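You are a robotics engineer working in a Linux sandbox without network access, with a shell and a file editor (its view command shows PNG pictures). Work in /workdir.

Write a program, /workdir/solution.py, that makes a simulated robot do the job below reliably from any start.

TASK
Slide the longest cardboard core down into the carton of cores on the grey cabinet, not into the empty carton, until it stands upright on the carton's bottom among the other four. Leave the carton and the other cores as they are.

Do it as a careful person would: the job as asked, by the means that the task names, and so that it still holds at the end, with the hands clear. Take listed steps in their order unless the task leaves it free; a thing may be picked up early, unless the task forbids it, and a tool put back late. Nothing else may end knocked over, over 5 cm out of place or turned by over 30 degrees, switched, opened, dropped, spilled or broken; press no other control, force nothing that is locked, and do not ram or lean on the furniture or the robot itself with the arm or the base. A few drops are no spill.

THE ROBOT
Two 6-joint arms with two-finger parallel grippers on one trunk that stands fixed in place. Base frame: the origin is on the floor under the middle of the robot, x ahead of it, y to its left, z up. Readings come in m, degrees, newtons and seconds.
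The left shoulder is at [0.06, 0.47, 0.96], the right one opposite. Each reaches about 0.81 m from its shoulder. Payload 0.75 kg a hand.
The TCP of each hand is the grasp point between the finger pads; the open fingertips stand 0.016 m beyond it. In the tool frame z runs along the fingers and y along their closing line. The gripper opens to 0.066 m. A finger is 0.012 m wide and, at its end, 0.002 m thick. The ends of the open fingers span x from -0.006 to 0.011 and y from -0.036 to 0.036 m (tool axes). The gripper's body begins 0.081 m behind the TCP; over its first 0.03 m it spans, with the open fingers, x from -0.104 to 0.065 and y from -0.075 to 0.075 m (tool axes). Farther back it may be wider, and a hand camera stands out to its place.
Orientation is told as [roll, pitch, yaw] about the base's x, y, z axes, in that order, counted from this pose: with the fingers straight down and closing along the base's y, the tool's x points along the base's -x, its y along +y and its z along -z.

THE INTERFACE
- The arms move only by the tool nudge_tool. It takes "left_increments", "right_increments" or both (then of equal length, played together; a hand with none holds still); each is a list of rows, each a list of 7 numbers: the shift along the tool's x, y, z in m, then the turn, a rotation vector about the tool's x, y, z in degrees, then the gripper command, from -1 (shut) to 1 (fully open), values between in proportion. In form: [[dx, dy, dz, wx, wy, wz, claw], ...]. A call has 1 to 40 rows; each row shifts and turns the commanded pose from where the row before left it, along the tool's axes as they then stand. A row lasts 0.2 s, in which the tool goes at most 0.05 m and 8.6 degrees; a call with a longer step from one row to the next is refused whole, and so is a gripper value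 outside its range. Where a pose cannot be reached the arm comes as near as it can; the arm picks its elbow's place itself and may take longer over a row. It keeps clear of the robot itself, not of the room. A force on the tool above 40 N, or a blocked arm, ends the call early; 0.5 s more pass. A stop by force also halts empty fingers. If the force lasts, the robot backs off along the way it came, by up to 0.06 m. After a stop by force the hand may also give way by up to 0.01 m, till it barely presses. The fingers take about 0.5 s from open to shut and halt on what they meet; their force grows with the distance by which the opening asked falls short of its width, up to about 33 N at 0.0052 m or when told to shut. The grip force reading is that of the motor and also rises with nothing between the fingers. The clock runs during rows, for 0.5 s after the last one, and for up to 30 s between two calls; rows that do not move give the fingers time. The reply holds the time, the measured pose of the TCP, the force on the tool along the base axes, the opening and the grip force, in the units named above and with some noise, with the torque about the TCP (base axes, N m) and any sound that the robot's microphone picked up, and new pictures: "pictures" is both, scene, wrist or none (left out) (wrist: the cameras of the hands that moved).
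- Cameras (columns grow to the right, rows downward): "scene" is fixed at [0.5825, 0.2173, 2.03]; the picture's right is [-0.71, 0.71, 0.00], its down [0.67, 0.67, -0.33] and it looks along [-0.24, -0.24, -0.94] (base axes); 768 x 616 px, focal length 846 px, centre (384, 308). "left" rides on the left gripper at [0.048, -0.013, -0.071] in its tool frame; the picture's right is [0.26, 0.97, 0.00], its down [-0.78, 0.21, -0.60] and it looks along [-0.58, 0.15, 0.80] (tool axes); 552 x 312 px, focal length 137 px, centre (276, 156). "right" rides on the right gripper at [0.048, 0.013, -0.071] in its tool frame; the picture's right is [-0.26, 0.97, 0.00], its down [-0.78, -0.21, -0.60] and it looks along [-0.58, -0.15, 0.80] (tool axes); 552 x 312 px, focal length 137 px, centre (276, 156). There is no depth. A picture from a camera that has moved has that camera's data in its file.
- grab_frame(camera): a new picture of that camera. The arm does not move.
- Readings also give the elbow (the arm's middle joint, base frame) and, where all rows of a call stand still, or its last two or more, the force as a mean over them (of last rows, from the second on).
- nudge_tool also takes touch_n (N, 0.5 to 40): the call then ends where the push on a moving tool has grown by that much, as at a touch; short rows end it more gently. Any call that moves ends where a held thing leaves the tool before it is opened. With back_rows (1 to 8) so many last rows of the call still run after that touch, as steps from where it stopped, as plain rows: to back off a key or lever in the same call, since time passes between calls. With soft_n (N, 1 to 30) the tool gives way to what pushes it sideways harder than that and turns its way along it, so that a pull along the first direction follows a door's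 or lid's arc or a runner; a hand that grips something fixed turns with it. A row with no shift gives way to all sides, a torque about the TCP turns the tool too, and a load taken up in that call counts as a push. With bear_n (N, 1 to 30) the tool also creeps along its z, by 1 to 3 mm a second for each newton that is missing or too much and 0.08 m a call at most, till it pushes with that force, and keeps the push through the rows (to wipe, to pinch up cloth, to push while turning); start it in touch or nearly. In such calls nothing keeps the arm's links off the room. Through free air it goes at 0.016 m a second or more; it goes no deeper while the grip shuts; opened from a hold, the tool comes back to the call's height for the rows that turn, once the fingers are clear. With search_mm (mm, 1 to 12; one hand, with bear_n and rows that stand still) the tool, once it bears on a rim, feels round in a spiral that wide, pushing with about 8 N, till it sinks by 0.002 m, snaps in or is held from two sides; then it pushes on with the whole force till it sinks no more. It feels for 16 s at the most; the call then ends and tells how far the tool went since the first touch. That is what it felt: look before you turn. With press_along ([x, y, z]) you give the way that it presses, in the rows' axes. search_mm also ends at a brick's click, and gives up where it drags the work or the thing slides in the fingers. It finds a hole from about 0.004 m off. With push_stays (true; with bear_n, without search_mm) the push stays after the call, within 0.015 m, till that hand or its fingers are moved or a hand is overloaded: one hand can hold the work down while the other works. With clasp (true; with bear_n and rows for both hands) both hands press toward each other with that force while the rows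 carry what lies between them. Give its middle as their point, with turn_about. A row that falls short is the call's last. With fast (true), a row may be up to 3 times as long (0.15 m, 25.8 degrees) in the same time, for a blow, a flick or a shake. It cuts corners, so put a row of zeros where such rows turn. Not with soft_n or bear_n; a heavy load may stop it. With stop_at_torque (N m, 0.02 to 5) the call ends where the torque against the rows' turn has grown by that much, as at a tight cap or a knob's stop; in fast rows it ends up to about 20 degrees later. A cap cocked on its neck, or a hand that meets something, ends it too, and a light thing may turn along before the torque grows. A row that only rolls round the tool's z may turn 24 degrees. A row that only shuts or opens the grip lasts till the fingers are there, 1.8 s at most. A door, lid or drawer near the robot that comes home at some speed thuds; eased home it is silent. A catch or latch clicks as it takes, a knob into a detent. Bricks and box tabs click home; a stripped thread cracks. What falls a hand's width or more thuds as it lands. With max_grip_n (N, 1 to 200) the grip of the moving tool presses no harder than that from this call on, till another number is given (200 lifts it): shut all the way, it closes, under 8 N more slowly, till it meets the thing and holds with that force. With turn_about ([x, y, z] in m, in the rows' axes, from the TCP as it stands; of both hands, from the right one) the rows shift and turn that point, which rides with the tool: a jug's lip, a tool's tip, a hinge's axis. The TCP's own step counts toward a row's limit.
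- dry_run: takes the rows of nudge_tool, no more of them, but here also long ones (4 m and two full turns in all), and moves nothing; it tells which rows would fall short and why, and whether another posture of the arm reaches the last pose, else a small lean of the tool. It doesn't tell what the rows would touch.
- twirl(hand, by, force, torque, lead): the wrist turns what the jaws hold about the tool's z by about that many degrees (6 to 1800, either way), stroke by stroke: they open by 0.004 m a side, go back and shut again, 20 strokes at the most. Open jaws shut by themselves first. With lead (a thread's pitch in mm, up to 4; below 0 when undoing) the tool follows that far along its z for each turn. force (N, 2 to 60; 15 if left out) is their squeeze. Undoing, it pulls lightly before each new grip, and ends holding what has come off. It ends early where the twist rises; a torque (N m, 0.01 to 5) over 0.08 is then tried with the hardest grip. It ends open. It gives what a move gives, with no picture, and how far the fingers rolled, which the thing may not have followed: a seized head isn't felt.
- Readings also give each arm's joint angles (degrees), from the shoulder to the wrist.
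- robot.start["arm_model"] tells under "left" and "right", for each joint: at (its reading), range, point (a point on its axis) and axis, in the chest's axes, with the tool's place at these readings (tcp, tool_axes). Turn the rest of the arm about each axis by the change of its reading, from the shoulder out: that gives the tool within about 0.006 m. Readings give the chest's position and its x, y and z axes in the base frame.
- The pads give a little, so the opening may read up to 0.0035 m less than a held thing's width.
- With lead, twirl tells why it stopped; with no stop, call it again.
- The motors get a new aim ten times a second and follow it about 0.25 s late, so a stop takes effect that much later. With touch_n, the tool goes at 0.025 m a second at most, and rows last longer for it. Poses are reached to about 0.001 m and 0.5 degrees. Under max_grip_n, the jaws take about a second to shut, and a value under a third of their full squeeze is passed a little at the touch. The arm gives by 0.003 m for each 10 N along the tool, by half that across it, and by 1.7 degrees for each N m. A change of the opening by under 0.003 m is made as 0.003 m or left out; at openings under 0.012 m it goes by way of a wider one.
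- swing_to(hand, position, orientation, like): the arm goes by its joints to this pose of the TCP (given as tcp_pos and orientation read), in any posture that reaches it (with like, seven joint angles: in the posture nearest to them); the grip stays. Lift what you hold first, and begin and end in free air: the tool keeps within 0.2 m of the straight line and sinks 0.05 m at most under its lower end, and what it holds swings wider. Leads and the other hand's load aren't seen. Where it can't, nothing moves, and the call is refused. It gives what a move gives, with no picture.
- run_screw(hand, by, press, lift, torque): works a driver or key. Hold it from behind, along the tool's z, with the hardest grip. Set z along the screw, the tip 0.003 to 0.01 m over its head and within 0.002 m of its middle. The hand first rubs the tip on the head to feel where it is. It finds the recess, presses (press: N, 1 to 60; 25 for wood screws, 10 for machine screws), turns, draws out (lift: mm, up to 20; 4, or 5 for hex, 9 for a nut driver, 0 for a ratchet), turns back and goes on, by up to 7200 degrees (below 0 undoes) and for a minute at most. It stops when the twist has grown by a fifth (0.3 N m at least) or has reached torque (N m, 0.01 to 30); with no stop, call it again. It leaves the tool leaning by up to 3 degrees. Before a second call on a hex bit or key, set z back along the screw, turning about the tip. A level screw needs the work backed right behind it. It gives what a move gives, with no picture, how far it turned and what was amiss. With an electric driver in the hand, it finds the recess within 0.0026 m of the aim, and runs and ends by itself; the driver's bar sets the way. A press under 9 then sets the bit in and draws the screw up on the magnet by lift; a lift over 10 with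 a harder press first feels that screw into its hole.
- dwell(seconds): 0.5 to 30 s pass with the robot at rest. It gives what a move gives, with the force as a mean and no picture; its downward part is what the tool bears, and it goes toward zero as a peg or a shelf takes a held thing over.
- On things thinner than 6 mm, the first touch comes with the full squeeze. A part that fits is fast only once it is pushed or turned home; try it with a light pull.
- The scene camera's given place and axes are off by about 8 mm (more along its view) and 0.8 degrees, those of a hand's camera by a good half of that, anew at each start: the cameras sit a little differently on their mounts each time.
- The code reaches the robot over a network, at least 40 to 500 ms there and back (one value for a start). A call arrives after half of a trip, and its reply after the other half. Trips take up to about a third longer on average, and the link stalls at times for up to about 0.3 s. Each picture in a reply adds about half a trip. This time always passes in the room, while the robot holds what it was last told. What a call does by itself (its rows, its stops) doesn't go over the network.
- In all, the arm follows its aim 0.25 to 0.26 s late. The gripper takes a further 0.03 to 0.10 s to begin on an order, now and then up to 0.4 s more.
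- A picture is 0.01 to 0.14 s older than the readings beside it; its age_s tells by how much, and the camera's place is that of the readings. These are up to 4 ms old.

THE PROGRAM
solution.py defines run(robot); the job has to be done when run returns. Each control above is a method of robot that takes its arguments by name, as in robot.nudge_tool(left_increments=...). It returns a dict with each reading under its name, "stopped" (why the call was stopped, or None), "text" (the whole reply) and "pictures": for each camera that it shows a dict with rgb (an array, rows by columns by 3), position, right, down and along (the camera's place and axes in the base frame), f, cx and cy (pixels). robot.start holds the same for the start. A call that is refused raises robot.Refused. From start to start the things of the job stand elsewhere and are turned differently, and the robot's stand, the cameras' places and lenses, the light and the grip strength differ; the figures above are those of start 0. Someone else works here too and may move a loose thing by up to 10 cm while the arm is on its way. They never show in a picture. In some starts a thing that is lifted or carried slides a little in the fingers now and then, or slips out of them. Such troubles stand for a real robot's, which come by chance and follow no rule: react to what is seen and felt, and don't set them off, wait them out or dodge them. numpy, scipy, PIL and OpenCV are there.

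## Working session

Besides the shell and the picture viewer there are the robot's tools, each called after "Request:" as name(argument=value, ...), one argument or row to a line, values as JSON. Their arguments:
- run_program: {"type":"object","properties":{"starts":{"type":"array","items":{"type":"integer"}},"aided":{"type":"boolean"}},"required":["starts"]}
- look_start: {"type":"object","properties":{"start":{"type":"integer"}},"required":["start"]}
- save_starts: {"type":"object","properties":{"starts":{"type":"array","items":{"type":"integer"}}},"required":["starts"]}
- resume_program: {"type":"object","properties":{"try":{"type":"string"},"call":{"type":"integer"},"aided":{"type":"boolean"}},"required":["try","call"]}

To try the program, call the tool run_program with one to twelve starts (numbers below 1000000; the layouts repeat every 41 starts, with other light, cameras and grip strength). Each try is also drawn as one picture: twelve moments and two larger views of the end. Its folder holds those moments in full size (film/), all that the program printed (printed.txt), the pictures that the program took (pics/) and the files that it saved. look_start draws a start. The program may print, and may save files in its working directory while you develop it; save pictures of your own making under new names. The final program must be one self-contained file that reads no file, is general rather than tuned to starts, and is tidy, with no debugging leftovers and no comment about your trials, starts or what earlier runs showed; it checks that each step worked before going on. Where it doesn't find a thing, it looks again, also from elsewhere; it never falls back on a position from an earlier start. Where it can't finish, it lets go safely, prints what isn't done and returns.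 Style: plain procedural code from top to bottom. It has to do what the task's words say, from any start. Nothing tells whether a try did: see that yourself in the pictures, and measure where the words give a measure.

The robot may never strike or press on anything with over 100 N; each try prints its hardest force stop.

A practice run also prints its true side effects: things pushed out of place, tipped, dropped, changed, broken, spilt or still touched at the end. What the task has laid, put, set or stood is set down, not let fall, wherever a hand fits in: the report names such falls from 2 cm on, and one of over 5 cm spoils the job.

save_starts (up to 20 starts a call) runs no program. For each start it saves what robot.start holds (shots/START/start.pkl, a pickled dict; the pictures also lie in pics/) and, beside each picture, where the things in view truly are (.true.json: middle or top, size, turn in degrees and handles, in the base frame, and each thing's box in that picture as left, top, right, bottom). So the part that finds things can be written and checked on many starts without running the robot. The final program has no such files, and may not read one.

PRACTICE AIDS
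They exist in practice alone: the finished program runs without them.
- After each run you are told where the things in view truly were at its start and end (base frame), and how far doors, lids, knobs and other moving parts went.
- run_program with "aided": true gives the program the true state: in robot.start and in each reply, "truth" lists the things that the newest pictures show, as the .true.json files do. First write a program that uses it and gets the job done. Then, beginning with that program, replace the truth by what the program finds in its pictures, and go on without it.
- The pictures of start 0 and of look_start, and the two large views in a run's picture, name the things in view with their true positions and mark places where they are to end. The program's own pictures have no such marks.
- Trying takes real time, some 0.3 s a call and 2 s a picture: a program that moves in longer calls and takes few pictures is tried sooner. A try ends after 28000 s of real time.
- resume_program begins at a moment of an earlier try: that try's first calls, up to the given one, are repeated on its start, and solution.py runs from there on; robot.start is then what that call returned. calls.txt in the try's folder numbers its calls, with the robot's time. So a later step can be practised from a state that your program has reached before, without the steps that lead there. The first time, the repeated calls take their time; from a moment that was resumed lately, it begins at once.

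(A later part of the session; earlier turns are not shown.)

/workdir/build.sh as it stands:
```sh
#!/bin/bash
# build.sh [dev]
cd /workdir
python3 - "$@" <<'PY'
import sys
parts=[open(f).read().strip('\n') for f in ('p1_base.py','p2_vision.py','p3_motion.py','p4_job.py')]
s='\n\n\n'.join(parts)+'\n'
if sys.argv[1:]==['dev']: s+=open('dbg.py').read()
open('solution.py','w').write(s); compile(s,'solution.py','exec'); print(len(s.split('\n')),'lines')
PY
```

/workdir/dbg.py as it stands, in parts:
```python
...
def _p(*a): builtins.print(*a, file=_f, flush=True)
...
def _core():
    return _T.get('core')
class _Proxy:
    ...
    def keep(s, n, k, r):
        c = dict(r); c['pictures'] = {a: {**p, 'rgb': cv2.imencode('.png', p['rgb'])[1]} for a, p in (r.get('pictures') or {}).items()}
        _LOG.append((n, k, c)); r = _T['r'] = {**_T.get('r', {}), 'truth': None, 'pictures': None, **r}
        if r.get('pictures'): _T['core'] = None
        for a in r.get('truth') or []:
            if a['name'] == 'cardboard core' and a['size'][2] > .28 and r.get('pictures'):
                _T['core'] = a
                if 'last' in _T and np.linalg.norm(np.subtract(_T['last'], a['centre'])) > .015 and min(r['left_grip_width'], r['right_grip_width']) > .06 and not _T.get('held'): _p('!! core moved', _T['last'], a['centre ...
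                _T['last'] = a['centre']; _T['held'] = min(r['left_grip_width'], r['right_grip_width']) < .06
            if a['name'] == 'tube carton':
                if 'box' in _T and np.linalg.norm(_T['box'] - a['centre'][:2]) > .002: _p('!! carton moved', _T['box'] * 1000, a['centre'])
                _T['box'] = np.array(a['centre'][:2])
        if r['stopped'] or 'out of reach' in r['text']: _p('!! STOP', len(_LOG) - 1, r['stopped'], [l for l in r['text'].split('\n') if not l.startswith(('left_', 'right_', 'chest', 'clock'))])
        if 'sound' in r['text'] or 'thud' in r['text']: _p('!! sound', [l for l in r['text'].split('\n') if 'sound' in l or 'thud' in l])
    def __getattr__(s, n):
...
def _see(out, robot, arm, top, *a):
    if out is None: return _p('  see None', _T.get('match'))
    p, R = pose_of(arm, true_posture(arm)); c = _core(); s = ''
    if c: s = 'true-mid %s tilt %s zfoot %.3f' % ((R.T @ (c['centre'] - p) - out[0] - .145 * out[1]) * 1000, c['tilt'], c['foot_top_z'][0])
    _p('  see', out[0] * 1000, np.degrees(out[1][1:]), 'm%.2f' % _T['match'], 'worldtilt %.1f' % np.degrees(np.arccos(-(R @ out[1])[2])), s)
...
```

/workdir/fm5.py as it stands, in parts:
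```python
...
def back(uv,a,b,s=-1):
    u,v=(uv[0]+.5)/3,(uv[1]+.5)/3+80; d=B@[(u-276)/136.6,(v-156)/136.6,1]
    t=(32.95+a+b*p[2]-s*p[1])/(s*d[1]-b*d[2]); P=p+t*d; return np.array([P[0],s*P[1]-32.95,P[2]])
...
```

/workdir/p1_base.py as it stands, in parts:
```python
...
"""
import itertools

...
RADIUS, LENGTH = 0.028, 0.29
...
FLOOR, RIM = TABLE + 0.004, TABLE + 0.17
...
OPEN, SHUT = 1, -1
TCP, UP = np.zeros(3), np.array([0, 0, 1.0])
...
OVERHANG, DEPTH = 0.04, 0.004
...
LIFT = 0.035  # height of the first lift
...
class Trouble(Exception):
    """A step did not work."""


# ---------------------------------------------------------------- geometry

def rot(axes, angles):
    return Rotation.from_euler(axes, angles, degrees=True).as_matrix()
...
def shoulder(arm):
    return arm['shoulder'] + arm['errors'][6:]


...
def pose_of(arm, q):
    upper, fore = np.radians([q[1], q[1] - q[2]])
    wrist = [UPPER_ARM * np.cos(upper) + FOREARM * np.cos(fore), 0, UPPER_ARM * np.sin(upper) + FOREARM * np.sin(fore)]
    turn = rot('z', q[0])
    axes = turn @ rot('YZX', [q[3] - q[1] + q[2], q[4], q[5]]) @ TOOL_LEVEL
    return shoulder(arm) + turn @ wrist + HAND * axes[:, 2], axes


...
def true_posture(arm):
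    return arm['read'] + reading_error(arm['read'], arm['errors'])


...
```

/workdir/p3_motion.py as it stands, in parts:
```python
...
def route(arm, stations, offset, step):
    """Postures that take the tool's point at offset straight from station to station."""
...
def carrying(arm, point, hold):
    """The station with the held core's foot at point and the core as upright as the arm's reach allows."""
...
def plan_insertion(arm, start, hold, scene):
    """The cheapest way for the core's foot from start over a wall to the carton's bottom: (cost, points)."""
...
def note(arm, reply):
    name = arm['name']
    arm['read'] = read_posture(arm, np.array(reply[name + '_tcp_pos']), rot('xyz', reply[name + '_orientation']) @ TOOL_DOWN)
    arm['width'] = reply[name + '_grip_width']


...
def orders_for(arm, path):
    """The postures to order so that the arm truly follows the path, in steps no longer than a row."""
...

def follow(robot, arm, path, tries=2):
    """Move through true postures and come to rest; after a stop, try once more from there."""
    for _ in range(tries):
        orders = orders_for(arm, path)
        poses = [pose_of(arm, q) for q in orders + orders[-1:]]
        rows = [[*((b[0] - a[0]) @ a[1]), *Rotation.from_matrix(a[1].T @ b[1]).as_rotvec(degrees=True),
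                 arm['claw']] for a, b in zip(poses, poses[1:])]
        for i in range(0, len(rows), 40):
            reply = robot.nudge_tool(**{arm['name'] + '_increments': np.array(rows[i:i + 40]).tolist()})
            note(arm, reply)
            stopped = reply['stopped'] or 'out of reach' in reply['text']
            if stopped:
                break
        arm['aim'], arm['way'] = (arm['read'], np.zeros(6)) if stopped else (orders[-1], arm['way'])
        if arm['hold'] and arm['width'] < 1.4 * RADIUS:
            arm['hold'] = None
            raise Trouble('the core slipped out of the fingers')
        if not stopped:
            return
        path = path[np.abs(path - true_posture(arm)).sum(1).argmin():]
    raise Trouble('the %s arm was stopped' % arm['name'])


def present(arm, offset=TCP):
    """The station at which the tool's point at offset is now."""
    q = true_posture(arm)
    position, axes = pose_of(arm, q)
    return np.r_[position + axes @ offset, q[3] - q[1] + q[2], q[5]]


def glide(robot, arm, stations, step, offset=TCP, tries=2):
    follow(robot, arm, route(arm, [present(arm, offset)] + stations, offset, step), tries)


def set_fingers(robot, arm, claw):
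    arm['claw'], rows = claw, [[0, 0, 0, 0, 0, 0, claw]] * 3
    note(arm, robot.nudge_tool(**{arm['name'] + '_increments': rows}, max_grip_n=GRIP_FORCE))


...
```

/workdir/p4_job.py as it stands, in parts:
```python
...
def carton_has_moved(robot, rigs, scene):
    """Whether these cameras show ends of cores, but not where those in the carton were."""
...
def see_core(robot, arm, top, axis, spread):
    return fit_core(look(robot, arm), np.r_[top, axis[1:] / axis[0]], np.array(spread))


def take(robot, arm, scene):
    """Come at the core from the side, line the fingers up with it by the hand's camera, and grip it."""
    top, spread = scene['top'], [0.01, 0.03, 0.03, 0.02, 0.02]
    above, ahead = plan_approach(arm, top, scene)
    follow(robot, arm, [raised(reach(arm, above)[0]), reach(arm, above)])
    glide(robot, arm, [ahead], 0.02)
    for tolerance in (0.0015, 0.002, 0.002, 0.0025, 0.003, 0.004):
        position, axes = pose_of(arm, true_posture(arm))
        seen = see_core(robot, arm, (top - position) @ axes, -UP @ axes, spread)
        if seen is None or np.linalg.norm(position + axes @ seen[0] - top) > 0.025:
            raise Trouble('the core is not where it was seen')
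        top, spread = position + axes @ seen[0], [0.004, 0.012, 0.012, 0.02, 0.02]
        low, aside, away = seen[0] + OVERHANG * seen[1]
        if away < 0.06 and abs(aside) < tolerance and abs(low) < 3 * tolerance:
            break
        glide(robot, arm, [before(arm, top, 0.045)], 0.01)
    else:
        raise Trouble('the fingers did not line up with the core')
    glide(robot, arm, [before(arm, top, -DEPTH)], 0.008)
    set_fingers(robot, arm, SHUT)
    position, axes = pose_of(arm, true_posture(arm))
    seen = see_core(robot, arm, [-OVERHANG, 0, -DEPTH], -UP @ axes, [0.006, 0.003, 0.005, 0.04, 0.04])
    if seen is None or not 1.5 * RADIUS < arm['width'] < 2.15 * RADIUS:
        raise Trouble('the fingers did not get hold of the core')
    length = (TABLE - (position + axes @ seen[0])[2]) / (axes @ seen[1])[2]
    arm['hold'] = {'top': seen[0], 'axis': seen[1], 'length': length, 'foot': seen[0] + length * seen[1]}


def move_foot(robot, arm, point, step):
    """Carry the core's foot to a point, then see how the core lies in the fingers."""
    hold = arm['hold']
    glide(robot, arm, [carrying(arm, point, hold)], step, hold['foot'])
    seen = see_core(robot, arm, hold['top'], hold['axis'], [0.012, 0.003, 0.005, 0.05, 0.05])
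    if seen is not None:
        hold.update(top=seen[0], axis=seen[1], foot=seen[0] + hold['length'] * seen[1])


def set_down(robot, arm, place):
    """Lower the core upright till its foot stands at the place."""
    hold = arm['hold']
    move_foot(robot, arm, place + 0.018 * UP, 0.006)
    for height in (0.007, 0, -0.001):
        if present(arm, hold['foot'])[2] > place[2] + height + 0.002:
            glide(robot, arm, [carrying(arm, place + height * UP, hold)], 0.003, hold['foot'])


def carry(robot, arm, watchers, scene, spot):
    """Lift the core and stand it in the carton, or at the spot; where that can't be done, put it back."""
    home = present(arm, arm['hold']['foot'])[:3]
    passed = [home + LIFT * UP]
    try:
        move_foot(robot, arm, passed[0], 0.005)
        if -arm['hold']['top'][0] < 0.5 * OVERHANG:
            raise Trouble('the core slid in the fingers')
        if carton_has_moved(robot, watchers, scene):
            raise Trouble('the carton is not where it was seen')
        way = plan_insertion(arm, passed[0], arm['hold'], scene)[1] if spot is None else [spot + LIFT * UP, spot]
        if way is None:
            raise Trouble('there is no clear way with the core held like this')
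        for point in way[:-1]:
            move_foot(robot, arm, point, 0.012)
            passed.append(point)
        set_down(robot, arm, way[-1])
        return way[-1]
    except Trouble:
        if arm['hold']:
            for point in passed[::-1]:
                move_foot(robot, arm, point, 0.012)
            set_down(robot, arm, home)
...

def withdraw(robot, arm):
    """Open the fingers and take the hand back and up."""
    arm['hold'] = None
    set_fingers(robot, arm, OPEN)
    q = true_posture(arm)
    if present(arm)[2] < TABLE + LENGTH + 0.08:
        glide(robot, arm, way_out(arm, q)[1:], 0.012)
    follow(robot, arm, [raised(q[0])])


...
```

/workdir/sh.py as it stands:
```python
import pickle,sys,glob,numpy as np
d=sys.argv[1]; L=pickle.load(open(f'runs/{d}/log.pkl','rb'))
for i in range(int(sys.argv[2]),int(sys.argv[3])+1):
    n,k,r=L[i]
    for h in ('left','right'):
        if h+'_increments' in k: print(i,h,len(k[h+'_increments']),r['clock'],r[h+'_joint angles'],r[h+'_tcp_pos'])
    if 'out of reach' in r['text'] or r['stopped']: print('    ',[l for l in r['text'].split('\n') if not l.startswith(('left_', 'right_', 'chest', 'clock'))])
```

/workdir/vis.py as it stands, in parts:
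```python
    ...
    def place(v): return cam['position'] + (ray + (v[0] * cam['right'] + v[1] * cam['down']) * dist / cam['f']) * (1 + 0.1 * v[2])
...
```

```bash
cd /workdir && python3 - <<'EOF'
s=open('p3_motion.py').read()
old=s[s.index("def follow(robot, arm, path, tries=2):"):s.index("def present(")]
new='''def follow(robot, arm, path):
    """Move through true postures. The joints' own friction or a straight wrist can halt the arm: it then goes on."""
    force_stops = 0
    for _ in range(5):
        orders = orders_for(arm, path)
        poses = [pose_of(arm, q) for q in orders + orders[-1:]]
        rows = np.array([[*((b[0] - a[0]) @ a[1]), *Rotation.from_matrix(a[1].T @ b[1]).as_rotvec(degrees=True), arm['claw']]
                         for a, b in zip(poses, poses[1:])]).tolist()
        halted = False
        while rows and not halted:
            reply = robot.nudge_tool(**{arm['name'] + '_increments': rows[:40]})
            rows, halted = rows[40:], bool(reply['stopped']) or 'out of reach' in reply['text']
        note(arm, reply)
        arm['aim'], arm['way'] = (arm['read'], np.zeros(6)) if halted else (orders[-1], arm['way'])
        if arm['hold'] and arm['width'] < 1.4 * RADIUS:
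            arm['hold'] = None
            raise Trouble('the core slipped out of the fingers')
        if not halted:
            return
        force_stops += bool(reply['stopped'])
        if force_stops > 1:
            break
        path = path[np.abs(path - true_posture(arm)).sum(1).argmin():]
    raise Stopped('the %s arm was stopped' % arm['name'])


'''
s=s.replace(old,new)
s=s.replace('''def glide(robot, arm, stations, step, offset=TCP, tries=2):
    follow(robot, arm, route(arm, [present(arm, offset)] + stations, offset, step), tries)''','''def glide(robot, arm, stations, step, offset=TCP):
    follow(robot, arm, route(arm, [present(arm, offset)] + stations, offset, step))''')
open('p3_motion.py','w').write(s)
s=open('p1_base.py').read()
s=s.replace('''    """A step did not work."""
''','''    """A step did not work."""


class Stopped(Trouble):
    """An arm could not go on."""
''')
open('p1_base.py','w').write(s)
s=open('p4_job.py').read()
old=s[s.index("def move_foot("):s.index("def withdraw(")]
new='''def move_foot(robot, arm, point, step):
    """Carry the core's foot to a point and see how the core lies in the fingers; above the rim, make up for a slide."""
    hold = arm['hold']
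    for _ in range(3):
        glide(robot, arm, [carrying(arm, point, hold)], step, hold['foot'])
        seen = see_core(robot, arm, hold['top'], hold['axis'], [0.015, 0.003, 0.005, 0.06, 0.06])
        if seen is not None:
            hold.update(top=seen[0], axis=seen[1], foot=seen[0] + hold['length'] * seen[1])
        if point[2] < RIM or present(arm, hold['foot'])[2] > point[2] - 0.012:
            return


def set_down(robot, arm, place):
    """Lower the core upright till its foot stands at the place."""
    hold = arm['hold']
    move_foot(robot, arm, place + np.clip(present(arm, hold['foot'])[2] - place[2], 0.003, 0.018) * UP, 0.006)
    with contextlib.suppress(Stopped):
        for height, allowed in ((0.008, 0.01), (0.001, 0.003), (0.001, 0.005)):
            if present(arm, hold['foot'])[2] > place[2] + allowed:
                glide(robot, arm, [carrying(arm, place + height * UP, hold)], 0.003, hold['foot'])


def carry(robot, arm, watchers, scene, spot):
    """Lift the core and stand it in the carton, or at the spot; where that can't be done, put it back."""
    home = present(arm, arm['hold']['foot'])[:3]
    passed = [home + LIFT * UP]
    try:
        move_foot(robot, arm, passed[0], 0.005)
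        if -arm['hold']['top'][0] < 0.55 * OVERHANG:
            raise Trouble('the core slid in the fingers')
        if carton_has_moved(robot, watchers, scene):
            raise Trouble('the carton is not where it was seen')
        way = plan_insertion(arm, passed[0], arm['hold'], scene)[1] if spot is None else [passed[0], spot + LIFT * UP, spot]
        if way is None:
            raise Trouble('there is no clear way with the core held like this')
        for point in way[:-1]:
            move_foot(robot, arm, point, 0.012)
            passed.append(point)
        set_down(robot, arm, way[-1])
        return way[-1]
    except Trouble:
        if arm['hold']:
            for point in passed[::-1] if len(passed) > 1 else []:
                move_foot(robot, arm, point, 0.012)
            set_down(robot, arm, home)
        raise


'''
s=s.replace(old,new)
s=s.replace('''    set_fingers(robot, arm, SHUT)
''','''    set_fingers(robot, arm, SHUT)
    # Turn the arm's model so that the core, as seen from close by, stands where the survey has it.
    near, far = top - shoulder(arm), scene['top'] - shoulder(arm)
    arm['errors'][0] += np.clip(np.degrees(np.arctan2(far[1], far[0]) - np.arctan2(near[1], near[0])), -1, 1)
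''')
open('p4_job.py','w').write(s)
s=open('p1_base.py').read()
s=s.replace("import itertools","import contextlib\nimport itertools")
open('p1_base.py','w').write(s)
s=open('dbg.py').read()
s=s.replace("[l for l in r['text'].split('\\n') if not l.startswith(('left_', 'right_', 'chest', 'clock'))])","[l[:60] for l in r['text'].split('\\n') if not l.startswith(('left_', 'right_', 'chest', 'clock'))][:1])")
s=s.replace("    p, R = pose_of(arm, true_posture(arm)); c = _core()","    if arm['hold'] and abs(out[0][0] - top[0]) > .007: _p('!! slide %.0f' % ((out[0][0] - top[0]) * 1000), 'z%.3f' % present(arm)[2], len(_LOG) - 1)\n    p, R = pose_of(arm, true_posture(arm)); c = _core()")
open('dbg.py','w').write(s)
EOF
./build.sh dev; cat > rep.sh <<'EOF'
for d in runs/$1_*; do echo "== $d $(grep -E '^choose' $d/out.txt | tr '\n' ' ') maxF $(grep -oE ' F[0-9]+' $d/out.txt | tr -d ' F' | sort -n | tail -1) surveys $(grep -c '  rings' $d/out.txt)"; grep -E '^(!!|## [LN]|Trace|  see None|  moved True)' $d/out.txt | cut -c1-200; done
EOF
```

```text
900 lines
```

Request:
run_program(
  starts=[21,22,23,25,26,27,41,42,44,45,46,47],
  aided=true,
)

```text
start 21: the program ran to its end; ended at 150 s after 61 calls; force stops 0; side effects: none; picture: runs/012_start21/film.png
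truly, at the start (base frame, m): cardboard core middle [0.368, 0.189, 1.095], turned 52.0 degrees; scrap carton top [0.463, -0.18, 0.954], turned 90.0 degrees; cardboard core middle [0.463, -0.28, 1.086], turned 90.0 degrees; cardboard core middle [0.543, -0.23, 1.074], turned 90.0 degrees; tube carton middle [0.463, -0.18, 1.035], turned 90.0 degrees; cardboard core middle [0.543, -0.09, 1.074], turned 90.0 degrees; cardboard core middle [0.543, -0.16, 1.086], turned 90.0 degrees
truly, at the end (base frame, m): cardboard core middle [0.425, -0.174, 1.099], turned 26.0 degrees; scrap carton top [0.463, -0.18, 0.954], turned 90.0 degrees; cardboard core middle [0.463, -0.28, 1.086], turned 90.0 degrees; cardboard core middle [0.543, -0.23, 1.074], turned 90.0 degrees; cardboard core middle [0.543, -0.16, 1.086], turned 90.0 degrees; tube carton middle [0.463, -0.18, 1.035], turned 90.0 degrees
Done: the longest core stands upright in the carton with the other four.

start 22: the program ran to its end; ended at 165 s after 65 calls; force stops 0; side effects: none; picture: runs/012_start22/film.png
truly, at the start (base frame, m): cardboard core middle [0.469, 0.105, 1.095], turned 54.0 degrees; scrap carton top [0.51, -0.11, 0.954], turned 90.0 degrees; cardboard core middle [0.51, -0.21, 1.086], turned 90.0 degrees; cardboard core middle [0.59, -0.16, 1.074], turned 90.0 degrees; tube carton middle [0.51, -0.11, 1.035], turned 90.0 degrees
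truly, at the end (base frame, m): cardboard core middle [0.489, -0.106, 1.099], turned 43.0 degrees; scrap carton top [0.51, -0.11, 0.954], turned 90.0 degrees; cardboard core middle [0.51, -0.21, 1.086], turned 90.0 degrees; cardboard core middle [0.59, -0.16, 1.074], turned 90.0 degrees
Done: the longest core stands upright in the carton with the other four.

start 23: the program ran to its end; ended at 133 s after 62 calls; force stops 0; side effects: none; picture: runs/012_start23/film.png
truly, at the start (base frame, m): cardboard core middle [0.519, 0.242, 1.095], turned 140.0 degrees; scrap carton top [0.56, -0.05, 0.954], turned 90.0 degrees; cardboard core middle [0.56, -0.15, 1.086], turned 90.0 degrees; cardboard core middle [0.64, 0.04, 1.074], turned 90.0 degrees; tube carton middle [0.56, -0.05, 1.035], turned 90.0 degrees
truly, at the end (base frame, m): cardboard core middle [0.553, -0.058, 1.099], turned 120.0 degrees; scrap carton top [0.56, -0.05, 0.954], turned 90.0 degrees; cardboard core middle [0.56, -0.15, 1.086], turned 90.0 degrees
Done: the longest core stands upright in the carton with the other four.

start 25: the program ran to its end; ended at 211 s after 95 calls; force stops 0; side effects: none; picture: runs/012_start25/film.png
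truly, at the start (base frame, m): cardboard core middle [0.461, 0.051, 1.095], turned -77.0 degrees; scrap carton top [0.437, -0.18, 0.954], turned 90.0 degrees; cardboard core middle [0.437, -0.28, 1.086], turned 90.0 degrees; tube carton middle [0.437, -0.18, 1.035], turned 90.0 degrees; cardboard core middle [0.517, -0.16, 1.086], turned 90.0 degrees; cardboard core middle [0.517, -0.23, 1.074], turned 90.0 degrees; cardboard core middle [0.517, -0.09, 1.074], turned 90.0 degrees
truly, at the end (base frame, m): cardboard core middle [0.392, -0.169, 1.099], turned -90.0 degrees; cardboard core middle [0.437, -0.28, 1.086], turned 90.0 degrees; cardboard core middle [0.517, -0.23, 1.074], turned 90.0 degrees; cardboard core middle [0.517, -0.16, 1.086], turned 90.0 degrees; tube carton middle [0.437, -0.18, 1.035], turned 90.0 degrees
Looking again: the core slid in the fingers
Done: the longest core stands upright in the carton with the other four.

start 26: the program ran to its end; ended at 142 s after 61 calls; force stops 0; side effects: none; picture: runs/012_start26/film.png
truly, at the start (base frame, m): cardboard core middle [0.371, 0.012, 1.095], turned -113.0 degrees; scrap carton top [0.51, -0.223, 0.954], turned 90.0 degrees; cardboard core middle [0.51, -0.323, 1.086], turned 90.0 degrees; tube carton middle [0.51, -0.223, 1.035], turned 90.0 degrees; cardboard core middle [0.59, -0.203, 1.086], turned 90.0 degrees; cardboard core middle [0.59, -0.273, 1.074], turned 90.0 degrees; cardboard core middle [0.59, -0.133, 1.074], turned 90.0 degrees
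truly, at the end (base frame, m): cardboard core middle [0.482, -0.205, 1.099], turned -138.0 degrees; cardboard core middle [0.51, -0.323, 1.086], turned 90.0 degrees; cardboard core middle [0.59, -0.273, 1.074], turned 90.0 degrees; cardboard core middle [0.59, -0.203, 1.086], turned 90.0 degrees; tube carton middle [0.51, -0.223, 1.035], turned 90.0 degrees
Done: the longest core stands upright in the carton with the other four.

start 27: the program ran to its end; ended at 143 s after 63 calls; force stops 0; side effects: none; picture: runs/012_start27/film.png
truly, at the start (base frame, m): cardboard core middle [0.491, 0.038, 1.095], turned -104.0 degrees; cardboard core middle [0.56, -0.392, 1.086], turned 90.0 degrees; tube carton middle [0.56, -0.292, 1.035], turned 90.0 degrees; cardboard core middle [0.64, -0.272, 1.086], turned 90.0 degrees; cardboard core middle [0.64, -0.202, 1.074], turned 90.0 degrees; cardboard core middle [0.64, -0.342, 1.074], turned 90.0 degrees
truly, at the end (base frame, m): cardboard core middle [0.543, -0.292, 1.099], turned -133.0 degrees; cardboard core middle [0.56, -0.392, 1.086], turned 90.0 degrees; cardboard core middle [0.64, -0.342, 1.074], turned 90.0 degrees; cardboard core middle [0.64, -0.272, 1.086], turned 90.0 degrees; tube carton middle [0.56, -0.292, 1.035], turned 90.0 degrees; cardboard core middle [0.64, -0.202, 1.074], turned 90.0 degrees
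Done: the longest core stands upright in the carton with the other four.

start 41: the program ran to its end; ended at 137 s after 61 calls; force stops 0; side effects: none; picture: runs/012_start41/film.png
truly, at the start (base frame, m): cardboard core middle [0.5, 0.115, 1.095], turned 157.0 degrees; scrap carton top [0.442, -0.18, 0.954], turned 90.0 degrees; cardboard core middle [0.442, -0.28, 1.086], turned 90.0 degrees; cardboard core middle [0.522, -0.23, 1.074], turned 90.0 degrees; tube carton middle [0.442, -0.18, 1.035], turned 90.0 degrees; cardboard core middle [0.522, -0.16, 1.086], turned 90.0 degrees; cardboard core middle [0.522, -0.09, 1.074], turned 90.0 degrees
truly, at the end (base frame, m): cardboard core middle [0.402, -0.147, 1.099], turned 147.0 degrees; scrap carton top [0.442, -0.18, 0.954], turned 90.0 degrees; cardboard core middle [0.442, -0.28, 1.086], turned 90.0 degrees; cardboard core middle [0.522, -0.23, 1.074], turned 90.0 degrees; cardboard core middle [0.522, -0.16, 1.086], turned 90.0 degrees; tube carton middle [0.442, -0.18, 1.035], turned 90.0 degrees
Done: the longest core stands upright in the carton with the other four.

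start 42: the program ran to its end; ended at 150 s after 61 calls; force stops 0; side effects: none; picture: runs/012_start42/film.png
truly, at the start (base frame, m): cardboard core middle [0.421, 0.123, 1.095], turned -10.0 degrees; scrap carton top [0.51, -0.23, 0.954], turned 90.0 degrees; cardboard core middle [0.51, -0.33, 1.086], turned 90.0 degrees; tube carton middle [0.51, -0.23, 1.035], turned 90.0 degrees; cardboard core middle [0.59, -0.21, 1.086], turned 90.0 degrees; cardboard core middle [0.59, -0.14, 1.074], turned 90.0 degrees; cardboard core middle [0.59, -0.28, 1.074], turned 90.0 degrees
truly, at the end (base frame, m): cardboard core middle [0.479, -0.223, 1.099], turned -38.0 degrees; cardboard core middle [0.51, -0.33, 1.086], turned 90.0 degrees; cardboard core middle [0.59, -0.28, 1.074], turned 90.0 degrees; cardboard core middle [0.59, -0.21, 1.086], turned 90.0 degrees; tube carton middle [0.51, -0.23, 1.035], turned 90.0 degrees; cardboard core middle [0.59, -0.14, 1.074], turned 90.0 degrees
Done: the longest core stands upright in the carton with the other four.

start 44: the program ran to its end; ended at 143 s after 64 calls; force stops 0; side effects: none; picture: runs/012_start44/film.png
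truly, at the start (base frame, m): cardboard core middle [0.415, 0.067, 1.095], turned 87.0 degrees; scrap carton top [0.56, -0.223, 0.954], turned 90.0 degrees; tube carton middle [0.56, -0.223, 1.035], turned 90.0 degrees; cardboard core middle [0.56, -0.323, 1.086], turned 90.0 degrees; cardboard core middle [0.64, -0.203, 1.086], turned 90.0 degrees; cardboard core middle [0.64, -0.133, 1.074], turned 90.0 degrees; cardboard core middle [0.64, -0.273, 1.074], turned 90.0 degrees
truly, at the end (base frame, m): cardboard core middle [0.544, -0.211, 1.099], turned 58.0 degrees; scrap carton top [0.56, -0.223, 0.954], turned 90.0 degrees; cardboard core middle [0.56, -0.323, 1.086], turned 90.0 degrees; cardboard core middle [0.64, -0.273, 1.074], turned 90.0 degrees; cardboard core middle [0.64, -0.203, 1.086], turned 90.0 degrees; tube carton middle [0.56, -0.223, 1.035], turned 90.0 degrees
Done: the longest core stands upright in the carton with the other four.

start 45: the program ran to its end; ended at 139 s after 64 calls; force stops 0; side effects: none; picture: runs/012_start45/film.png
truly, at the start (base frame, m): cardboard core middle [0.412, 0.108, 1.095], turned 52.0 degrees; scrap carton top [0.51, -0.111, 0.954], turned 90.0 degrees; cardboard core middle [0.51, -0.211, 1.086], turned 90.0 degrees; cardboard core middle [0.59, -0.161, 1.074], turned 90.0 degrees; tube carton middle [0.51, -0.111, 1.035], turned 90.0 degrees
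truly, at the end (base frame, m): cardboard core middle [0.491, -0.114, 1.099], turned 42.0 degrees; scrap carton top [0.51, -0.111, 0.954], turned 90.0 degrees; cardboard core middle [0.51, -0.211, 1.086], turned 90.0 degrees; cardboard core middle [0.59, -0.161, 1.074], turned 90.0 degrees
Done: the longest core stands upright in the carton with the other four.

start 46: the program ran to its end; ended at 141 s after 62 calls; force stops 0; side effects: none; picture: runs/012_start46/film.png
truly, at the start (base frame, m): cardboard core middle [0.634, 0.05, 1.095], turned -86.0 degrees; scrap carton top [0.56, -0.149, 0.954], turned 90.0 degrees; cardboard core middle [0.56, -0.249, 1.086], turned 90.0 degrees; tube carton middle [0.56, -0.149, 1.035], turned 90.0 degrees; cardboard core middle [0.64, -0.199, 1.074], turned 90.0 degrees
truly, at the end (base frame, m): cardboard core middle [0.521, -0.09, 1.099], turned -100.0 degrees; scrap carton top [0.56, -0.149, 0.954], turned 90.0 degrees; cardboard core middle [0.56, -0.249, 1.086], turned 90.0 degrees; cardboard core middle [0.64, -0.199, 1.074], turned 90.0 degrees
Done: the longest core stands upright in the carton with the other four.

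start 47: the program ran to its end; ended at 148 s after 65 calls; force stops 0; side effects: none; picture: runs/012_start47/film.png
truly, at the start (base frame, m): cardboard core middle [0.446, 0.101, 1.095], turned -57.0 degrees; scrap carton top [0.56, -0.102, 0.954], turned 90.0 degrees; cardboard core middle [0.56, -0.202, 1.086], turned 90.0 degrees
truly, at the end (base frame, m): cardboard core middle [0.523, -0.081, 1.099], turned -63.0 degrees; scrap carton top [0.56, -0.102, 0.954], turned 90.0 degrees; cardboard core middle [0.56, -0.202, 1.086], turned 90.0 degrees
Done: the longest core stands upright in the carton with the other four.
```

```bash
cd /workdir; bash rep.sh 012; python3 acc.py 012
```

```text
== runs/012_start21 choose right None  maxF 35 surveys 4
== runs/012_start22 choose left None  maxF 34 surveys 4
== runs/012_start23 choose left None  maxF 30 surveys 4
!! STOP 24 None ['left hand out of reach, approached as far as the arm can: ro']
== runs/012_start25 choose right None choose right None  maxF 27 surveys 6
!! slide 28 z1.227 34
## Looking again: the core slid in the fingers
!! slide 11 z1.225 66
== runs/012_start26 choose right None  maxF 27 surveys 4
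== runs/012_start27 choose right None  maxF 27 surveys 4
== runs/012_start41 choose right None  maxF 36 surveys 4
== runs/012_start42 choose right None  maxF 30 surveys 4
== runs/012_start44 choose right None  maxF 26 surveys 4
!! STOP 43 None ['right hand out of reach, approached as far as the arm can: r']
== runs/012_start45 choose left None  maxF 35 surveys 4
!! STOP 37 None ['left hand out of reach, approached as far as the arm can: ro']
== runs/012_start46 choose left None  maxF 29 surveys 4
== runs/012_start47 choose left None  maxF 31 surveys 4
runs/012_start21 right seen-surveyed [-1. -0.] placed-meant [-2.  0.] sum [-3.  0.] final [-1. -4.]
runs/012_start22 left seen-surveyed [-0. -4.] placed-meant [-2. -2.] sum [-3. -6.] final [-4.  2.]
runs/012_start23 left seen-surveyed [ 2. -3.] placed-meant [-3.  1.] sum [-1. -2.] final [1. 4.]
runs/012_start25 right seen-surveyed [-3. -1.] placed-meant [ 1. -3.] sum [-3. -4.] final [ 4. -3.]
runs/012_start26 right seen-surveyed [-3.  0.] placed-meant [ 0. -2.] sum [-2. -2.] final [ 1. -3.]
runs/012_start27 right seen-surveyed [-1. -1.] placed-meant [ 1. -3.] sum [-0. -4.] final [ 3. -1.]
runs/012_start41 right seen-surveyed [ 3. -2.] placed-meant [-3. -2.] sum [ 0. -4.] final [-5. -5.]
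runs/012_start42 right seen-surveyed [1. 3.] placed-meant [-1. -4.] sum [-0. -1.] final [-2. -2.]
runs/012_start44 right seen-surveyed [-3. -2.] placed-meant [1. 1.] sum [-1. -1.] final [ 4. -0.]
runs/012_start45 left seen-surveyed [-1. -1.] placed-meant [-1. -3.] sum [-2. -4.] final [ 3. -1.]
runs/012_start46 left seen-surveyed [-2. -3.] placed-meant [-6. -3.] sum [-7. -6.] final [1. 0.]
```

```bash
cd /workdir && sed -n 20,40p runs/012_start25/out.txt; sed -n 58,85p runs/012_start25/out.txt
```

```text
choose right None
  go r #23 t67 z1.344 err [-5.  6.  5.] F8 w0.0660 s0.488
  go r #24 t70 z1.199 err [ 1.  0. -0.] F7 w0.0660 s0.408
  see [-39.1  -2.1 121.7] [ 0.3 -0.5] m0.63 worldtilt 0.2 true-mid [-1.  -2.1  4.5] tilt 0 zfoot 0.950
  go r #26 t74 z1.195 err [ 3. -4. -4.] F19 w0.0660 s0.474
  see [-44.    5.   45.1] [0.1 1.2] m0.61 worldtilt 0.4 true-mid [-1.9 -1.8 -1. ] tilt 0 zfoot 0.950
  go r #28 t76 z1.198 err [0. 1. 0.] F15 w0.0660 s0.475
  see [-41.6  -1.2  46.6] [ 0.3 -0.7] m0.61 worldtilt 0.7 true-mid [-0.2 -2.1  0. ] tilt 0 zfoot 0.950
  go r #30 t79 z1.198 err [ 2.  1. -2.] F23 w0.0660 s0.522
  see [-46.7  -0.3  -3.2] [-0.2 -0.8] m0.60 worldtilt 0.9 true-mid [ 5.2 -3.5 -2.6] tilt 0 zfoot 0.950
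  go r #33 t84 z1.227 err [ 1.  1. -6.] F10 w0.0506 s0.533
!! slide 28 z1.227 34
  see [-18.6  -0.3  -3.9] [0.2 0.9] m0.60 worldtilt 1.2 true-mid [ 2.7 -2.5 -1.8] tilt 2 zfoot 0.951
  go r #35 t86 z1.230 err [-0.  0.  0.] F10 w0.0509 s0.535
  see [-12.2  -0.3  -4.6] [0.2 2.4] m0.62 worldtilt 1.5 true-mid [ 1.3 -2.6 -3.3] tilt 2 zfoot 0.950
set_down [0.459, 0.053, 0.95] foot err [ 4.5  5.4 -2.9] len 0.295 [0.461, 0.051, 1.096] 2 [0.95, 1.242]
## Looking again: the core slid in the fingers
  go r #39 t94 z1.383 err [-2. -1.  2.] F10 w0.0658 s0.548
  go r #40 t97 z1.467 err [-3.  2.  4.] F18 w0.0658 s0.540
  go l #41 t99 z1.390 err [-4.  1.  4.] F4 w0.0660 s0.569
  go l #43 t102 z1.385 err [ 0.  2. -2.] F13 w0.0660 s0.567
  go r #60 t144 z1.197 err [ 0. -1. -1.] F15 w0.0658 s0.478
  see [-42.    0.8  45.7] [-0.  -0.1] m0.62 worldtilt 0.2 true-mid [-1.3 -1.9 -0.3] tilt 0 zfoot 0.950
  go r #62 t148 z1.197 err [-1.  3. -2.] F21 w0.0658 s0.521
  see [-48.5   0.3   0.2] [-0.8 -0.7] m0.60 worldtilt 1.1 true-mid [ 5.3 -3.7 -2.7] tilt 0 zfoot 0.950
  go r #65 t153 z1.225 err [ 5. -1. -7.] F8 w0.0514 s0.535
!! slide 11 z1.225 66
  see [-37.1  -0.5  -1.3] [0.4 1.7] m0.59 worldtilt 2.1 true-mid [ 3.7 -3.3 -3.3] tilt 3 zfoot 0.966
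  moved False
  go r #69 t160 z1.416 err [-5. -0.  8.] F27 w0.0506 s0.578
  see [-33.9  -0.3  -4.6] [-0.1 -0.3] m0.61 worldtilt 2.1 true-mid [ 3.5 -4.4 -3.4] tilt 3 zfoot 1.154
  go r #71 t164 z1.408 err [ 0. -1. -4.] F22 w0.0497 s0.535
  see [-31.6  -0.5  -9.7] [0.4 0.6] m0.58 worldtilt 0.6 true-mid [ 4.1 -5.3 -2.6] tilt 1 zfoot 1.145
  go r #73 t167 z1.410 err [-0. -1.  2.] F18 w0.0497 s0.517
  see [-29.9  -0.3 -10.2] [0.3 1. ] m0.57 worldtilt 0.9 true-mid [ 1.7 -5.2 -3.7] tilt 1 zfoot 1.147
  go r #75 t174 z1.238 err [-1.  1.  0.] F7 w0.0497 s0.379
  see [-30.1  -0.5 -10.1] [0.4 0.9] m0.55 worldtilt 0.2 true-mid [ 2.8 -3.  -2.5] tilt 0 zfoot 0.975
  go r #77 t177 z1.230 err [-2.  1.  3.] F7 w0.0497 s0.372
  go r #78 t179 z1.220 err [-1. -1. -0.] F8 w0.0497 s0.365
set_down [0.389, -0.166, 0.954] foot err [0.7 0.5 0.8] len 0.295 [0.39, -0.171, 1.103] 1 [0.957, 1.248]
  go r #81 t186 z1.370 err [-2. -1.  0.] F8 w0.0658 s0.435
  go r #82 t188 z1.465 err [-1. -0.  3.] F19 w0.0658 s0.540
  go l #83 t191 z1.386 err [ 4. -3. -1.] F12 w0.0660 s0.570
  go l #85 t194 z1.387 err [-0.  1. -0.] F22 w0.0660 s0.568
  go l #87 t196 z1.388 err [-2.  4.  1.] F21 w0.0660 s0.568
  go r #89 t204 z1.381 err [-0.  1.  0.] F24 w0.0658 s0.572
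  go r #91 t207 z1.381 err [ 1. -4.  0.] F17 w0.0658 s0.574
  go r #93 t210 z1.376 err [ 4.  2. -4.] F23 w0.0658 s0.571
  rings 33 [7, 7, 7, 5, 2]
```

View /workdir/runs/012_start25/film.png

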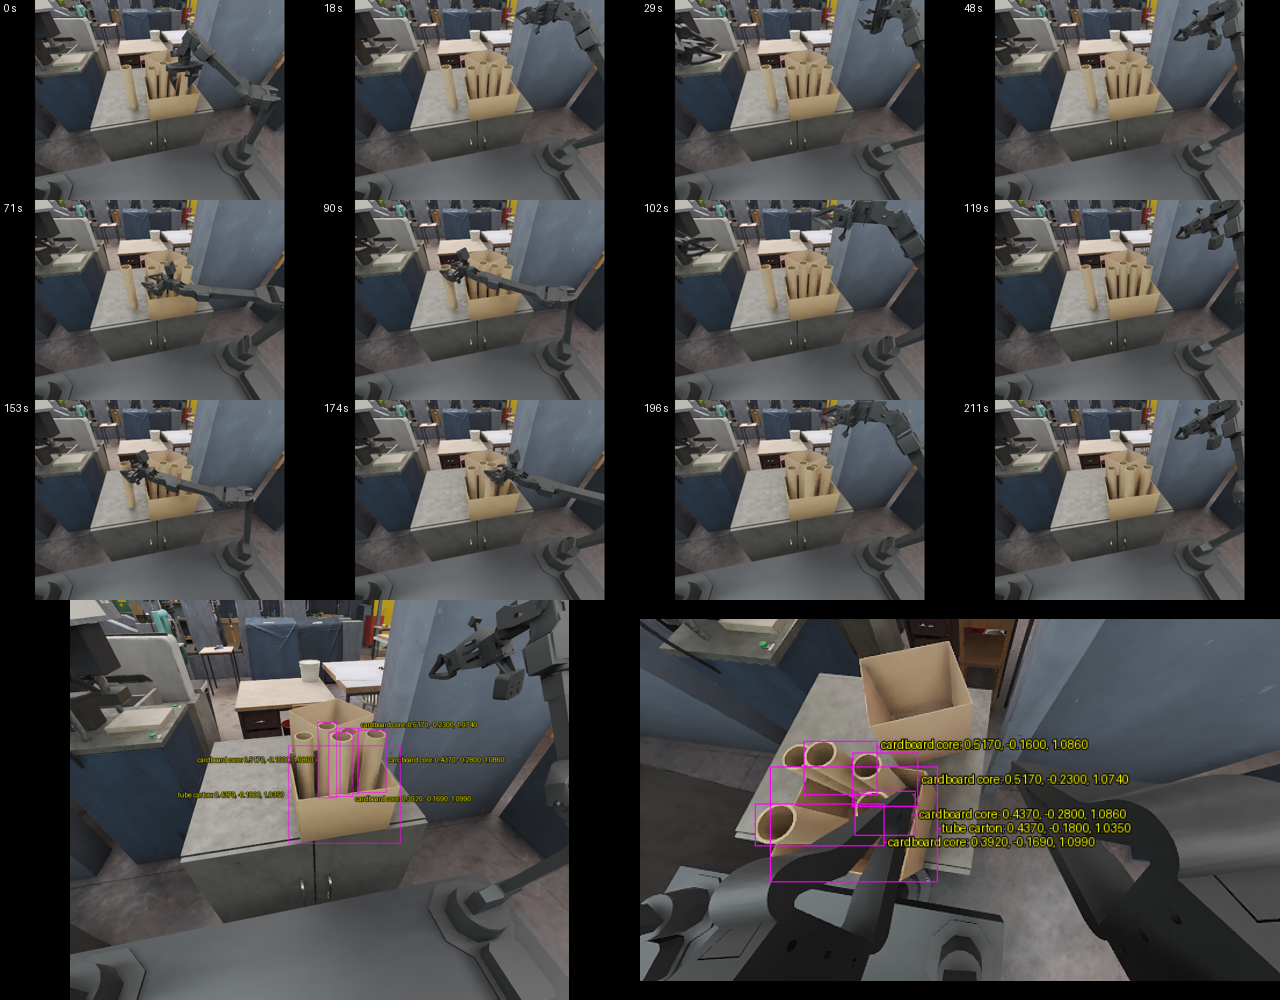

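Request:
run_program(
  starts=[48,49,50,51,52,53,54,55,56,57,58,59],
)

```text
start 48: the program ran to its end; ended at 133 s after 60 calls; force stops 0; side effects: none; picture: runs/013_start48/film.png
truly, at the start (base frame, m): cardboard core middle [0.495, 0.227, 1.095], turned -150.0 degrees; cardboard core middle [0.46, -0.174, 1.086], turned 90.0 degrees
truly, at the end (base frame, m): cardboard core middle [0.445, -0.068, 1.099], turned -176.0 degrees; scrap carton top [0.46, -0.074, 0.954], turned 90.0 degrees; cardboard core middle [0.46, -0.174, 1.086], turned 90.0 degrees; cardboard core middle [0.54, -0.124, 1.074], turned 90.0 degrees
Done: the longest core stands upright in the carton with the other four.

start 49: the program ran to its end; ended at 138 s after 60 calls; force stops 0; side effects: none; picture: runs/013_start49/film.png
truly, at the start (base frame, m): cardboard core middle [0.648, 0.157, 1.095], turned 116.0 degrees; scrap carton top [0.51, -0.104, 0.954], turned 90.0 degrees; cardboard core middle [0.51, -0.204, 1.086], turned 90.0 degrees; cardboard core middle [0.59, -0.154, 1.074], turned 90.0 degrees; tube carton middle [0.51, -0.104, 1.035], turned 90.0 degrees
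truly, at the end (base frame, m): cardboard core middle [0.497, -0.091, 1.099], turned 100.0 degrees; cardboard core middle [0.51, -0.204, 1.086], turned 90.0 degrees; cardboard core middle [0.59, -0.154, 1.074], turned 90.0 degrees
Done: the longest core stands upright in the carton with the other four.

start 50: the program ran to its end; ended at 131 s after 60 calls; force stops 0; side effects: none; picture: runs/013_start50/film.png
truly, at the start (base frame, m): cardboard core middle [0.438, 0.239, 1.095], turned -142.0 degrees; scrap carton top [0.493, -0.13, 0.954], turned 90.0 degrees; cardboard core middle [0.493, -0.23, 1.086], turned 90.0 degrees; cardboard core middle [0.573, -0.18, 1.074], turned 90.0 degrees; tube carton middle [0.493, -0.13, 1.035], turned 90.0 degrees
truly, at the end (base frame, m): cardboard core middle [0.471, -0.11, 1.099], turned -166.0 degrees; cardboard core middle [0.493, -0.23, 1.086], turned 90.0 degrees; cardboard core middle [0.573, -0.18, 1.074], turned 90.0 degrees
Done: the longest core stands upright in the carton with the other four.

start 51: the program ran to its end; ended at 138 s after 60 calls; force stops 0; side effects: none; picture: runs/013_start51/film.png
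truly, at the start (base frame, m): cardboard core middle [0.441, 0.099, 1.095], turned -100.0 degrees; scrap carton top [0.46, -0.218, 0.954], turned 90.0 degrees; cardboard core middle [0.46, -0.318, 1.086], turned 90.0 degrees; tube carton middle [0.46, -0.218, 1.035], turned 90.0 degrees; cardboard core middle [0.54, -0.198, 1.086], turned 90.0 degrees; cardboard core middle [0.54, -0.128, 1.074], turned 90.0 degrees; cardboard core middle [0.54, -0.268, 1.074], turned 90.0 degrees
truly, at the end (base frame, m): cardboard core middle [0.429, -0.208, 1.099], turned -121.0 degrees; scrap carton top [0.46, -0.218, 0.954], turned 90.0 degrees; cardboard core middle [0.46, -0.318, 1.086], turned 90.0 degrees; cardboard core middle [0.54, -0.268, 1.074], turned 90.0 degrees; cardboard core middle [0.54, -0.198, 1.086], turned 90.0 degrees; tube carton middle [0.46, -0.218, 1.035], turned 90.0 degrees; cardboard core middle [0.54, -0.128, 1.074], turned 90.0 degrees
Done: the longest core stands upright in the carton with the other four.

start 52: the program ran to its end; ended at 137 s after 62 calls; force stops 0; side effects: none; picture: runs/013_start52/film.png
truly, at the start (base frame, m): cardboard core middle [0.475, 0.092, 1.095], turned -83.0 degrees; scrap carton top [0.46, -0.203, 0.954], turned 90.0 degrees; cardboard core middle [0.46, -0.303, 1.086], turned 90.0 degrees; tube carton middle [0.46, -0.203, 1.035], turned 90.0 degrees; cardboard core middle [0.54, -0.183, 1.086], turned 90.0 degrees; cardboard core middle [0.54, -0.253, 1.074], turned 90.0 degrees; cardboard core middle [0.54, -0.113, 1.074], turned 90.0 degrees
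truly, at the end (base frame, m): cardboard core middle [0.422, -0.185, 1.099], turned -96.0 degrees; scrap carton top [0.46, -0.203, 0.954], turned 90.0 degrees; cardboard core middle [0.46, -0.303, 1.086], turned 90.0 degrees; cardboard core middle [0.54, -0.253, 1.074], turned 90.0 degrees; cardboard core middle [0.54, -0.183, 1.086], turned 90.0 degrees; tube carton middle [0.46, -0.203, 1.035], turned 90.0 degrees
Done: the longest core stands upright in the carton with the other four.

start 53: the program ran to its end; ended at 146 s after 60 calls; force stops 0; side effects: none; picture: runs/013_start53/film.png
truly, at the start (base frame, m): cardboard core middle [0.413, 0.1, 1.095], turned 43.0 degrees; scrap carton top [0.457, -0.23, 0.954], turned 90.0 degrees; cardboard core middle [0.457, -0.33, 1.086], turned 90.0 degrees; tube carton middle [0.457, -0.23, 1.035], turned 90.0 degrees; cardboard core middle [0.537, -0.21, 1.086], turned 90.0 degrees; cardboard core middle [0.537, -0.14, 1.074], turned 90.0 degrees; cardboard core middle [0.537, -0.28, 1.074], turned 90.0 degrees
truly, at the end (base frame, m): cardboard core middle [0.421, -0.223, 1.099], turned 19.0 degrees; scrap carton top [0.457, -0.23, 0.954], turned 90.0 degrees; cardboard core middle [0.457, -0.33, 1.086], turned 90.0 degrees; cardboard core middle [0.537, -0.28, 1.074], turned 90.0 degrees; cardboard core middle [0.537, -0.21, 1.086], turned 90.0 degrees; tube carton middle [0.457, -0.23, 1.035], turned 90.0 degrees; cardboard core middle [0.537, -0.14, 1.074], turned 90.0 degrees
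Done: the longest core stands upright in the carton with the other four.

start 54: the program ran to its end; ended at 168 s after 63 calls; force stops 0; side effects: none; picture: runs/013_start54/film.png
truly, at the start (base frame, m): cardboard core middle [0.378, -0.035, 1.095], turned -121.0 degrees; cardboard core middle [0.51, -0.339, 1.086], turned 90.0 degrees; tube carton middle [0.51, -0.239, 1.035], turned 90.0 degrees; cardboard core middle [0.59, -0.289, 1.074], turned 90.0 degrees; cardboard core middle [0.59, -0.219, 1.086], turned 90.0 degrees; cardboard core middle [0.59, -0.149, 1.074], turned 90.0 degrees
truly, at the end (base frame, m): cardboard core middle [0.481, -0.221, 1.099], turned -145.0 degrees; cardboard core middle [0.51, -0.339, 1.086], turned 90.0 degrees; cardboard core middle [0.59, -0.289, 1.074], turned 90.0 degrees; cardboard core middle [0.59, -0.219, 1.086], turned 90.0 degrees; tube carton middle [0.51, -0.239, 1.035], turned 90.0 degrees; cardboard core middle [0.59, -0.149, 1.074], turned 90.0 degrees
Done: the longest core stands upright in the carton with the other four.

start 55: the program ran to its end; ended at 163 s after 62 calls; force stops 0; side effects: none; picture: runs/013_start55/film.png
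truly, at the start (base frame, m): cardboard core middle [0.458, 0.128, 1.095], turned -166.0 degrees; scrap carton top [0.56, -0.196, 0.954], turned 90.0 degrees; cardboard core middle [0.56, -0.296, 1.086], turned 90.0 degrees; tube carton middle [0.56, -0.196, 1.035], turned 90.0 degrees; cardboard core middle [0.64, -0.176, 1.086], turned 90.0 degrees; cardboard core middle [0.64, -0.246, 1.074], turned 90.0 degrees; cardboard core middle [0.64, -0.106, 1.074], turned 90.0 degrees
truly, at the end (base frame, m): cardboard core middle [0.529, -0.178, 1.099], turned 167.0 degrees; scrap carton top [0.56, -0.196, 0.954], turned 90.0 degrees; cardboard core middle [0.56, -0.296, 1.086], turned 90.0 degrees; cardboard core middle [0.64, -0.246, 1.074], turned 90.0 degrees; cardboard core middle [0.64, -0.176, 1.086], turned 90.0 degrees; tube carton middle [0.56, -0.196, 1.035], turned 90.0 degrees
Done: the longest core stands upright in the carton with the other four.

start 56: the program ran to its end; ended at 204 s after 91 calls; force stops 0; side effects: none; picture: runs/013_start56/film.png
truly, at the start (base frame, m): cardboard core middle [0.545, 0.039, 1.095], turned 1.0 degrees; scrap carton top [0.51, -0.189, 0.954], turned 90.0 degrees; cardboard core middle [0.51, -0.289, 1.086], turned 90.0 degrees; tube carton middle [0.51, -0.189, 1.035], turned 90.0 degrees; cardboard core middle [0.59, -0.169, 1.086], turned 90.0 degrees; cardboard core middle [0.59, -0.239, 1.074], turned 90.0 degrees; cardboard core middle [0.59, -0.099, 1.074], turned 90.0 degrees
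truly, at the end (base frame, m): cardboard core middle [0.485, -0.179, 1.099], turned -11.0 degrees; cardboard core middle [0.51, -0.289, 1.086], turned 90.0 degrees; cardboard core middle [0.59, -0.239, 1.074], turned 90.0 degrees; cardboard core middle [0.59, -0.169, 1.086], turned 90.0 degrees; tube carton middle [0.51, -0.189, 1.035], turned 90.0 degrees
Looking again: the core slipped out of the fingers
Done: the longest core stands upright in the carton with the other four.

start 57: the program ran to its end; ended at 139 s after 59 calls; force stops 0; side effects: none; picture: runs/013_start57/film.png
truly, at the start (base frame, m): cardboard core middle [0.606, 0.141, 1.095], turned -5.0 degrees; scrap carton top [0.56, -0.133, 0.954], turned 90.0 degrees; cardboard core middle [0.56, -0.233, 1.086], turned 90.0 degrees
truly, at the end (base frame, m): cardboard core middle [0.521, -0.084, 1.099], turned -25.0 degrees; scrap carton top [0.56, -0.133, 0.954], turned 90.0 degrees; cardboard core middle [0.56, -0.233, 1.086], turned 90.0 degrees; cardboard core middle [0.64, -0.183, 1.074], turned 90.0 degrees
Done: the longest core stands upright in the carton with the other four.

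start 58: the program ran to its end; ended at 132 s after 62 calls; force stops 0; side effects: none; picture: runs/013_start58/film.png
truly, at the start (base frame, m): cardboard core middle [0.477, 0.151, 1.095], turned -172.0 degrees; scrap carton top [0.46, -0.19, 0.954], turned 90.0 degrees; cardboard core middle [0.46, -0.29, 1.086], turned 90.0 degrees; cardboard core middle [0.54, -0.24, 1.074], turned 90.0 degrees; tube carton middle [0.46, -0.19, 1.035], turned 90.0 degrees; cardboard core middle [0.54, -0.17, 1.086], turned 90.0 degrees; cardboard core middle [0.54, -0.1, 1.074], turned 90.0 degrees
truly, at the end (base frame, m): cardboard core middle [0.445, -0.138, 1.099], turned 168.0 degrees; cardboard core middle [0.46, -0.29, 1.086], turned 90.0 degrees; cardboard core middle [0.54, -0.24, 1.074], turned 90.0 degrees; cardboard core middle [0.54, -0.17, 1.086], turned 90.0 degrees; tube carton middle [0.46, -0.19, 1.035], turned 90.0 degrees
Done: the longest core stands upright in the carton with the other four.

start 59: the program ran to its end; ended at 129 s after 59 calls; force stops 0; side effects: none; picture: runs/013_start59/film.png
truly, at the start (base frame, m): cardboard core middle [0.52, 0.17, 1.095], turned 75.0 degrees; scrap carton top [0.51, -0.059, 0.954], turned 90.0 degrees; cardboard core middle [0.51, -0.159, 1.086], turned 90.0 degrees
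truly, at the end (base frame, m): cardboard core middle [0.501, -0.071, 1.099], turned 56.0 degrees; scrap carton top [0.51, -0.059, 0.954], turned 90.0 degrees; cardboard core middle [0.51, -0.159, 1.086], turned 90.0 degrees
Done: the longest core stands upright in the carton with the other four.
```

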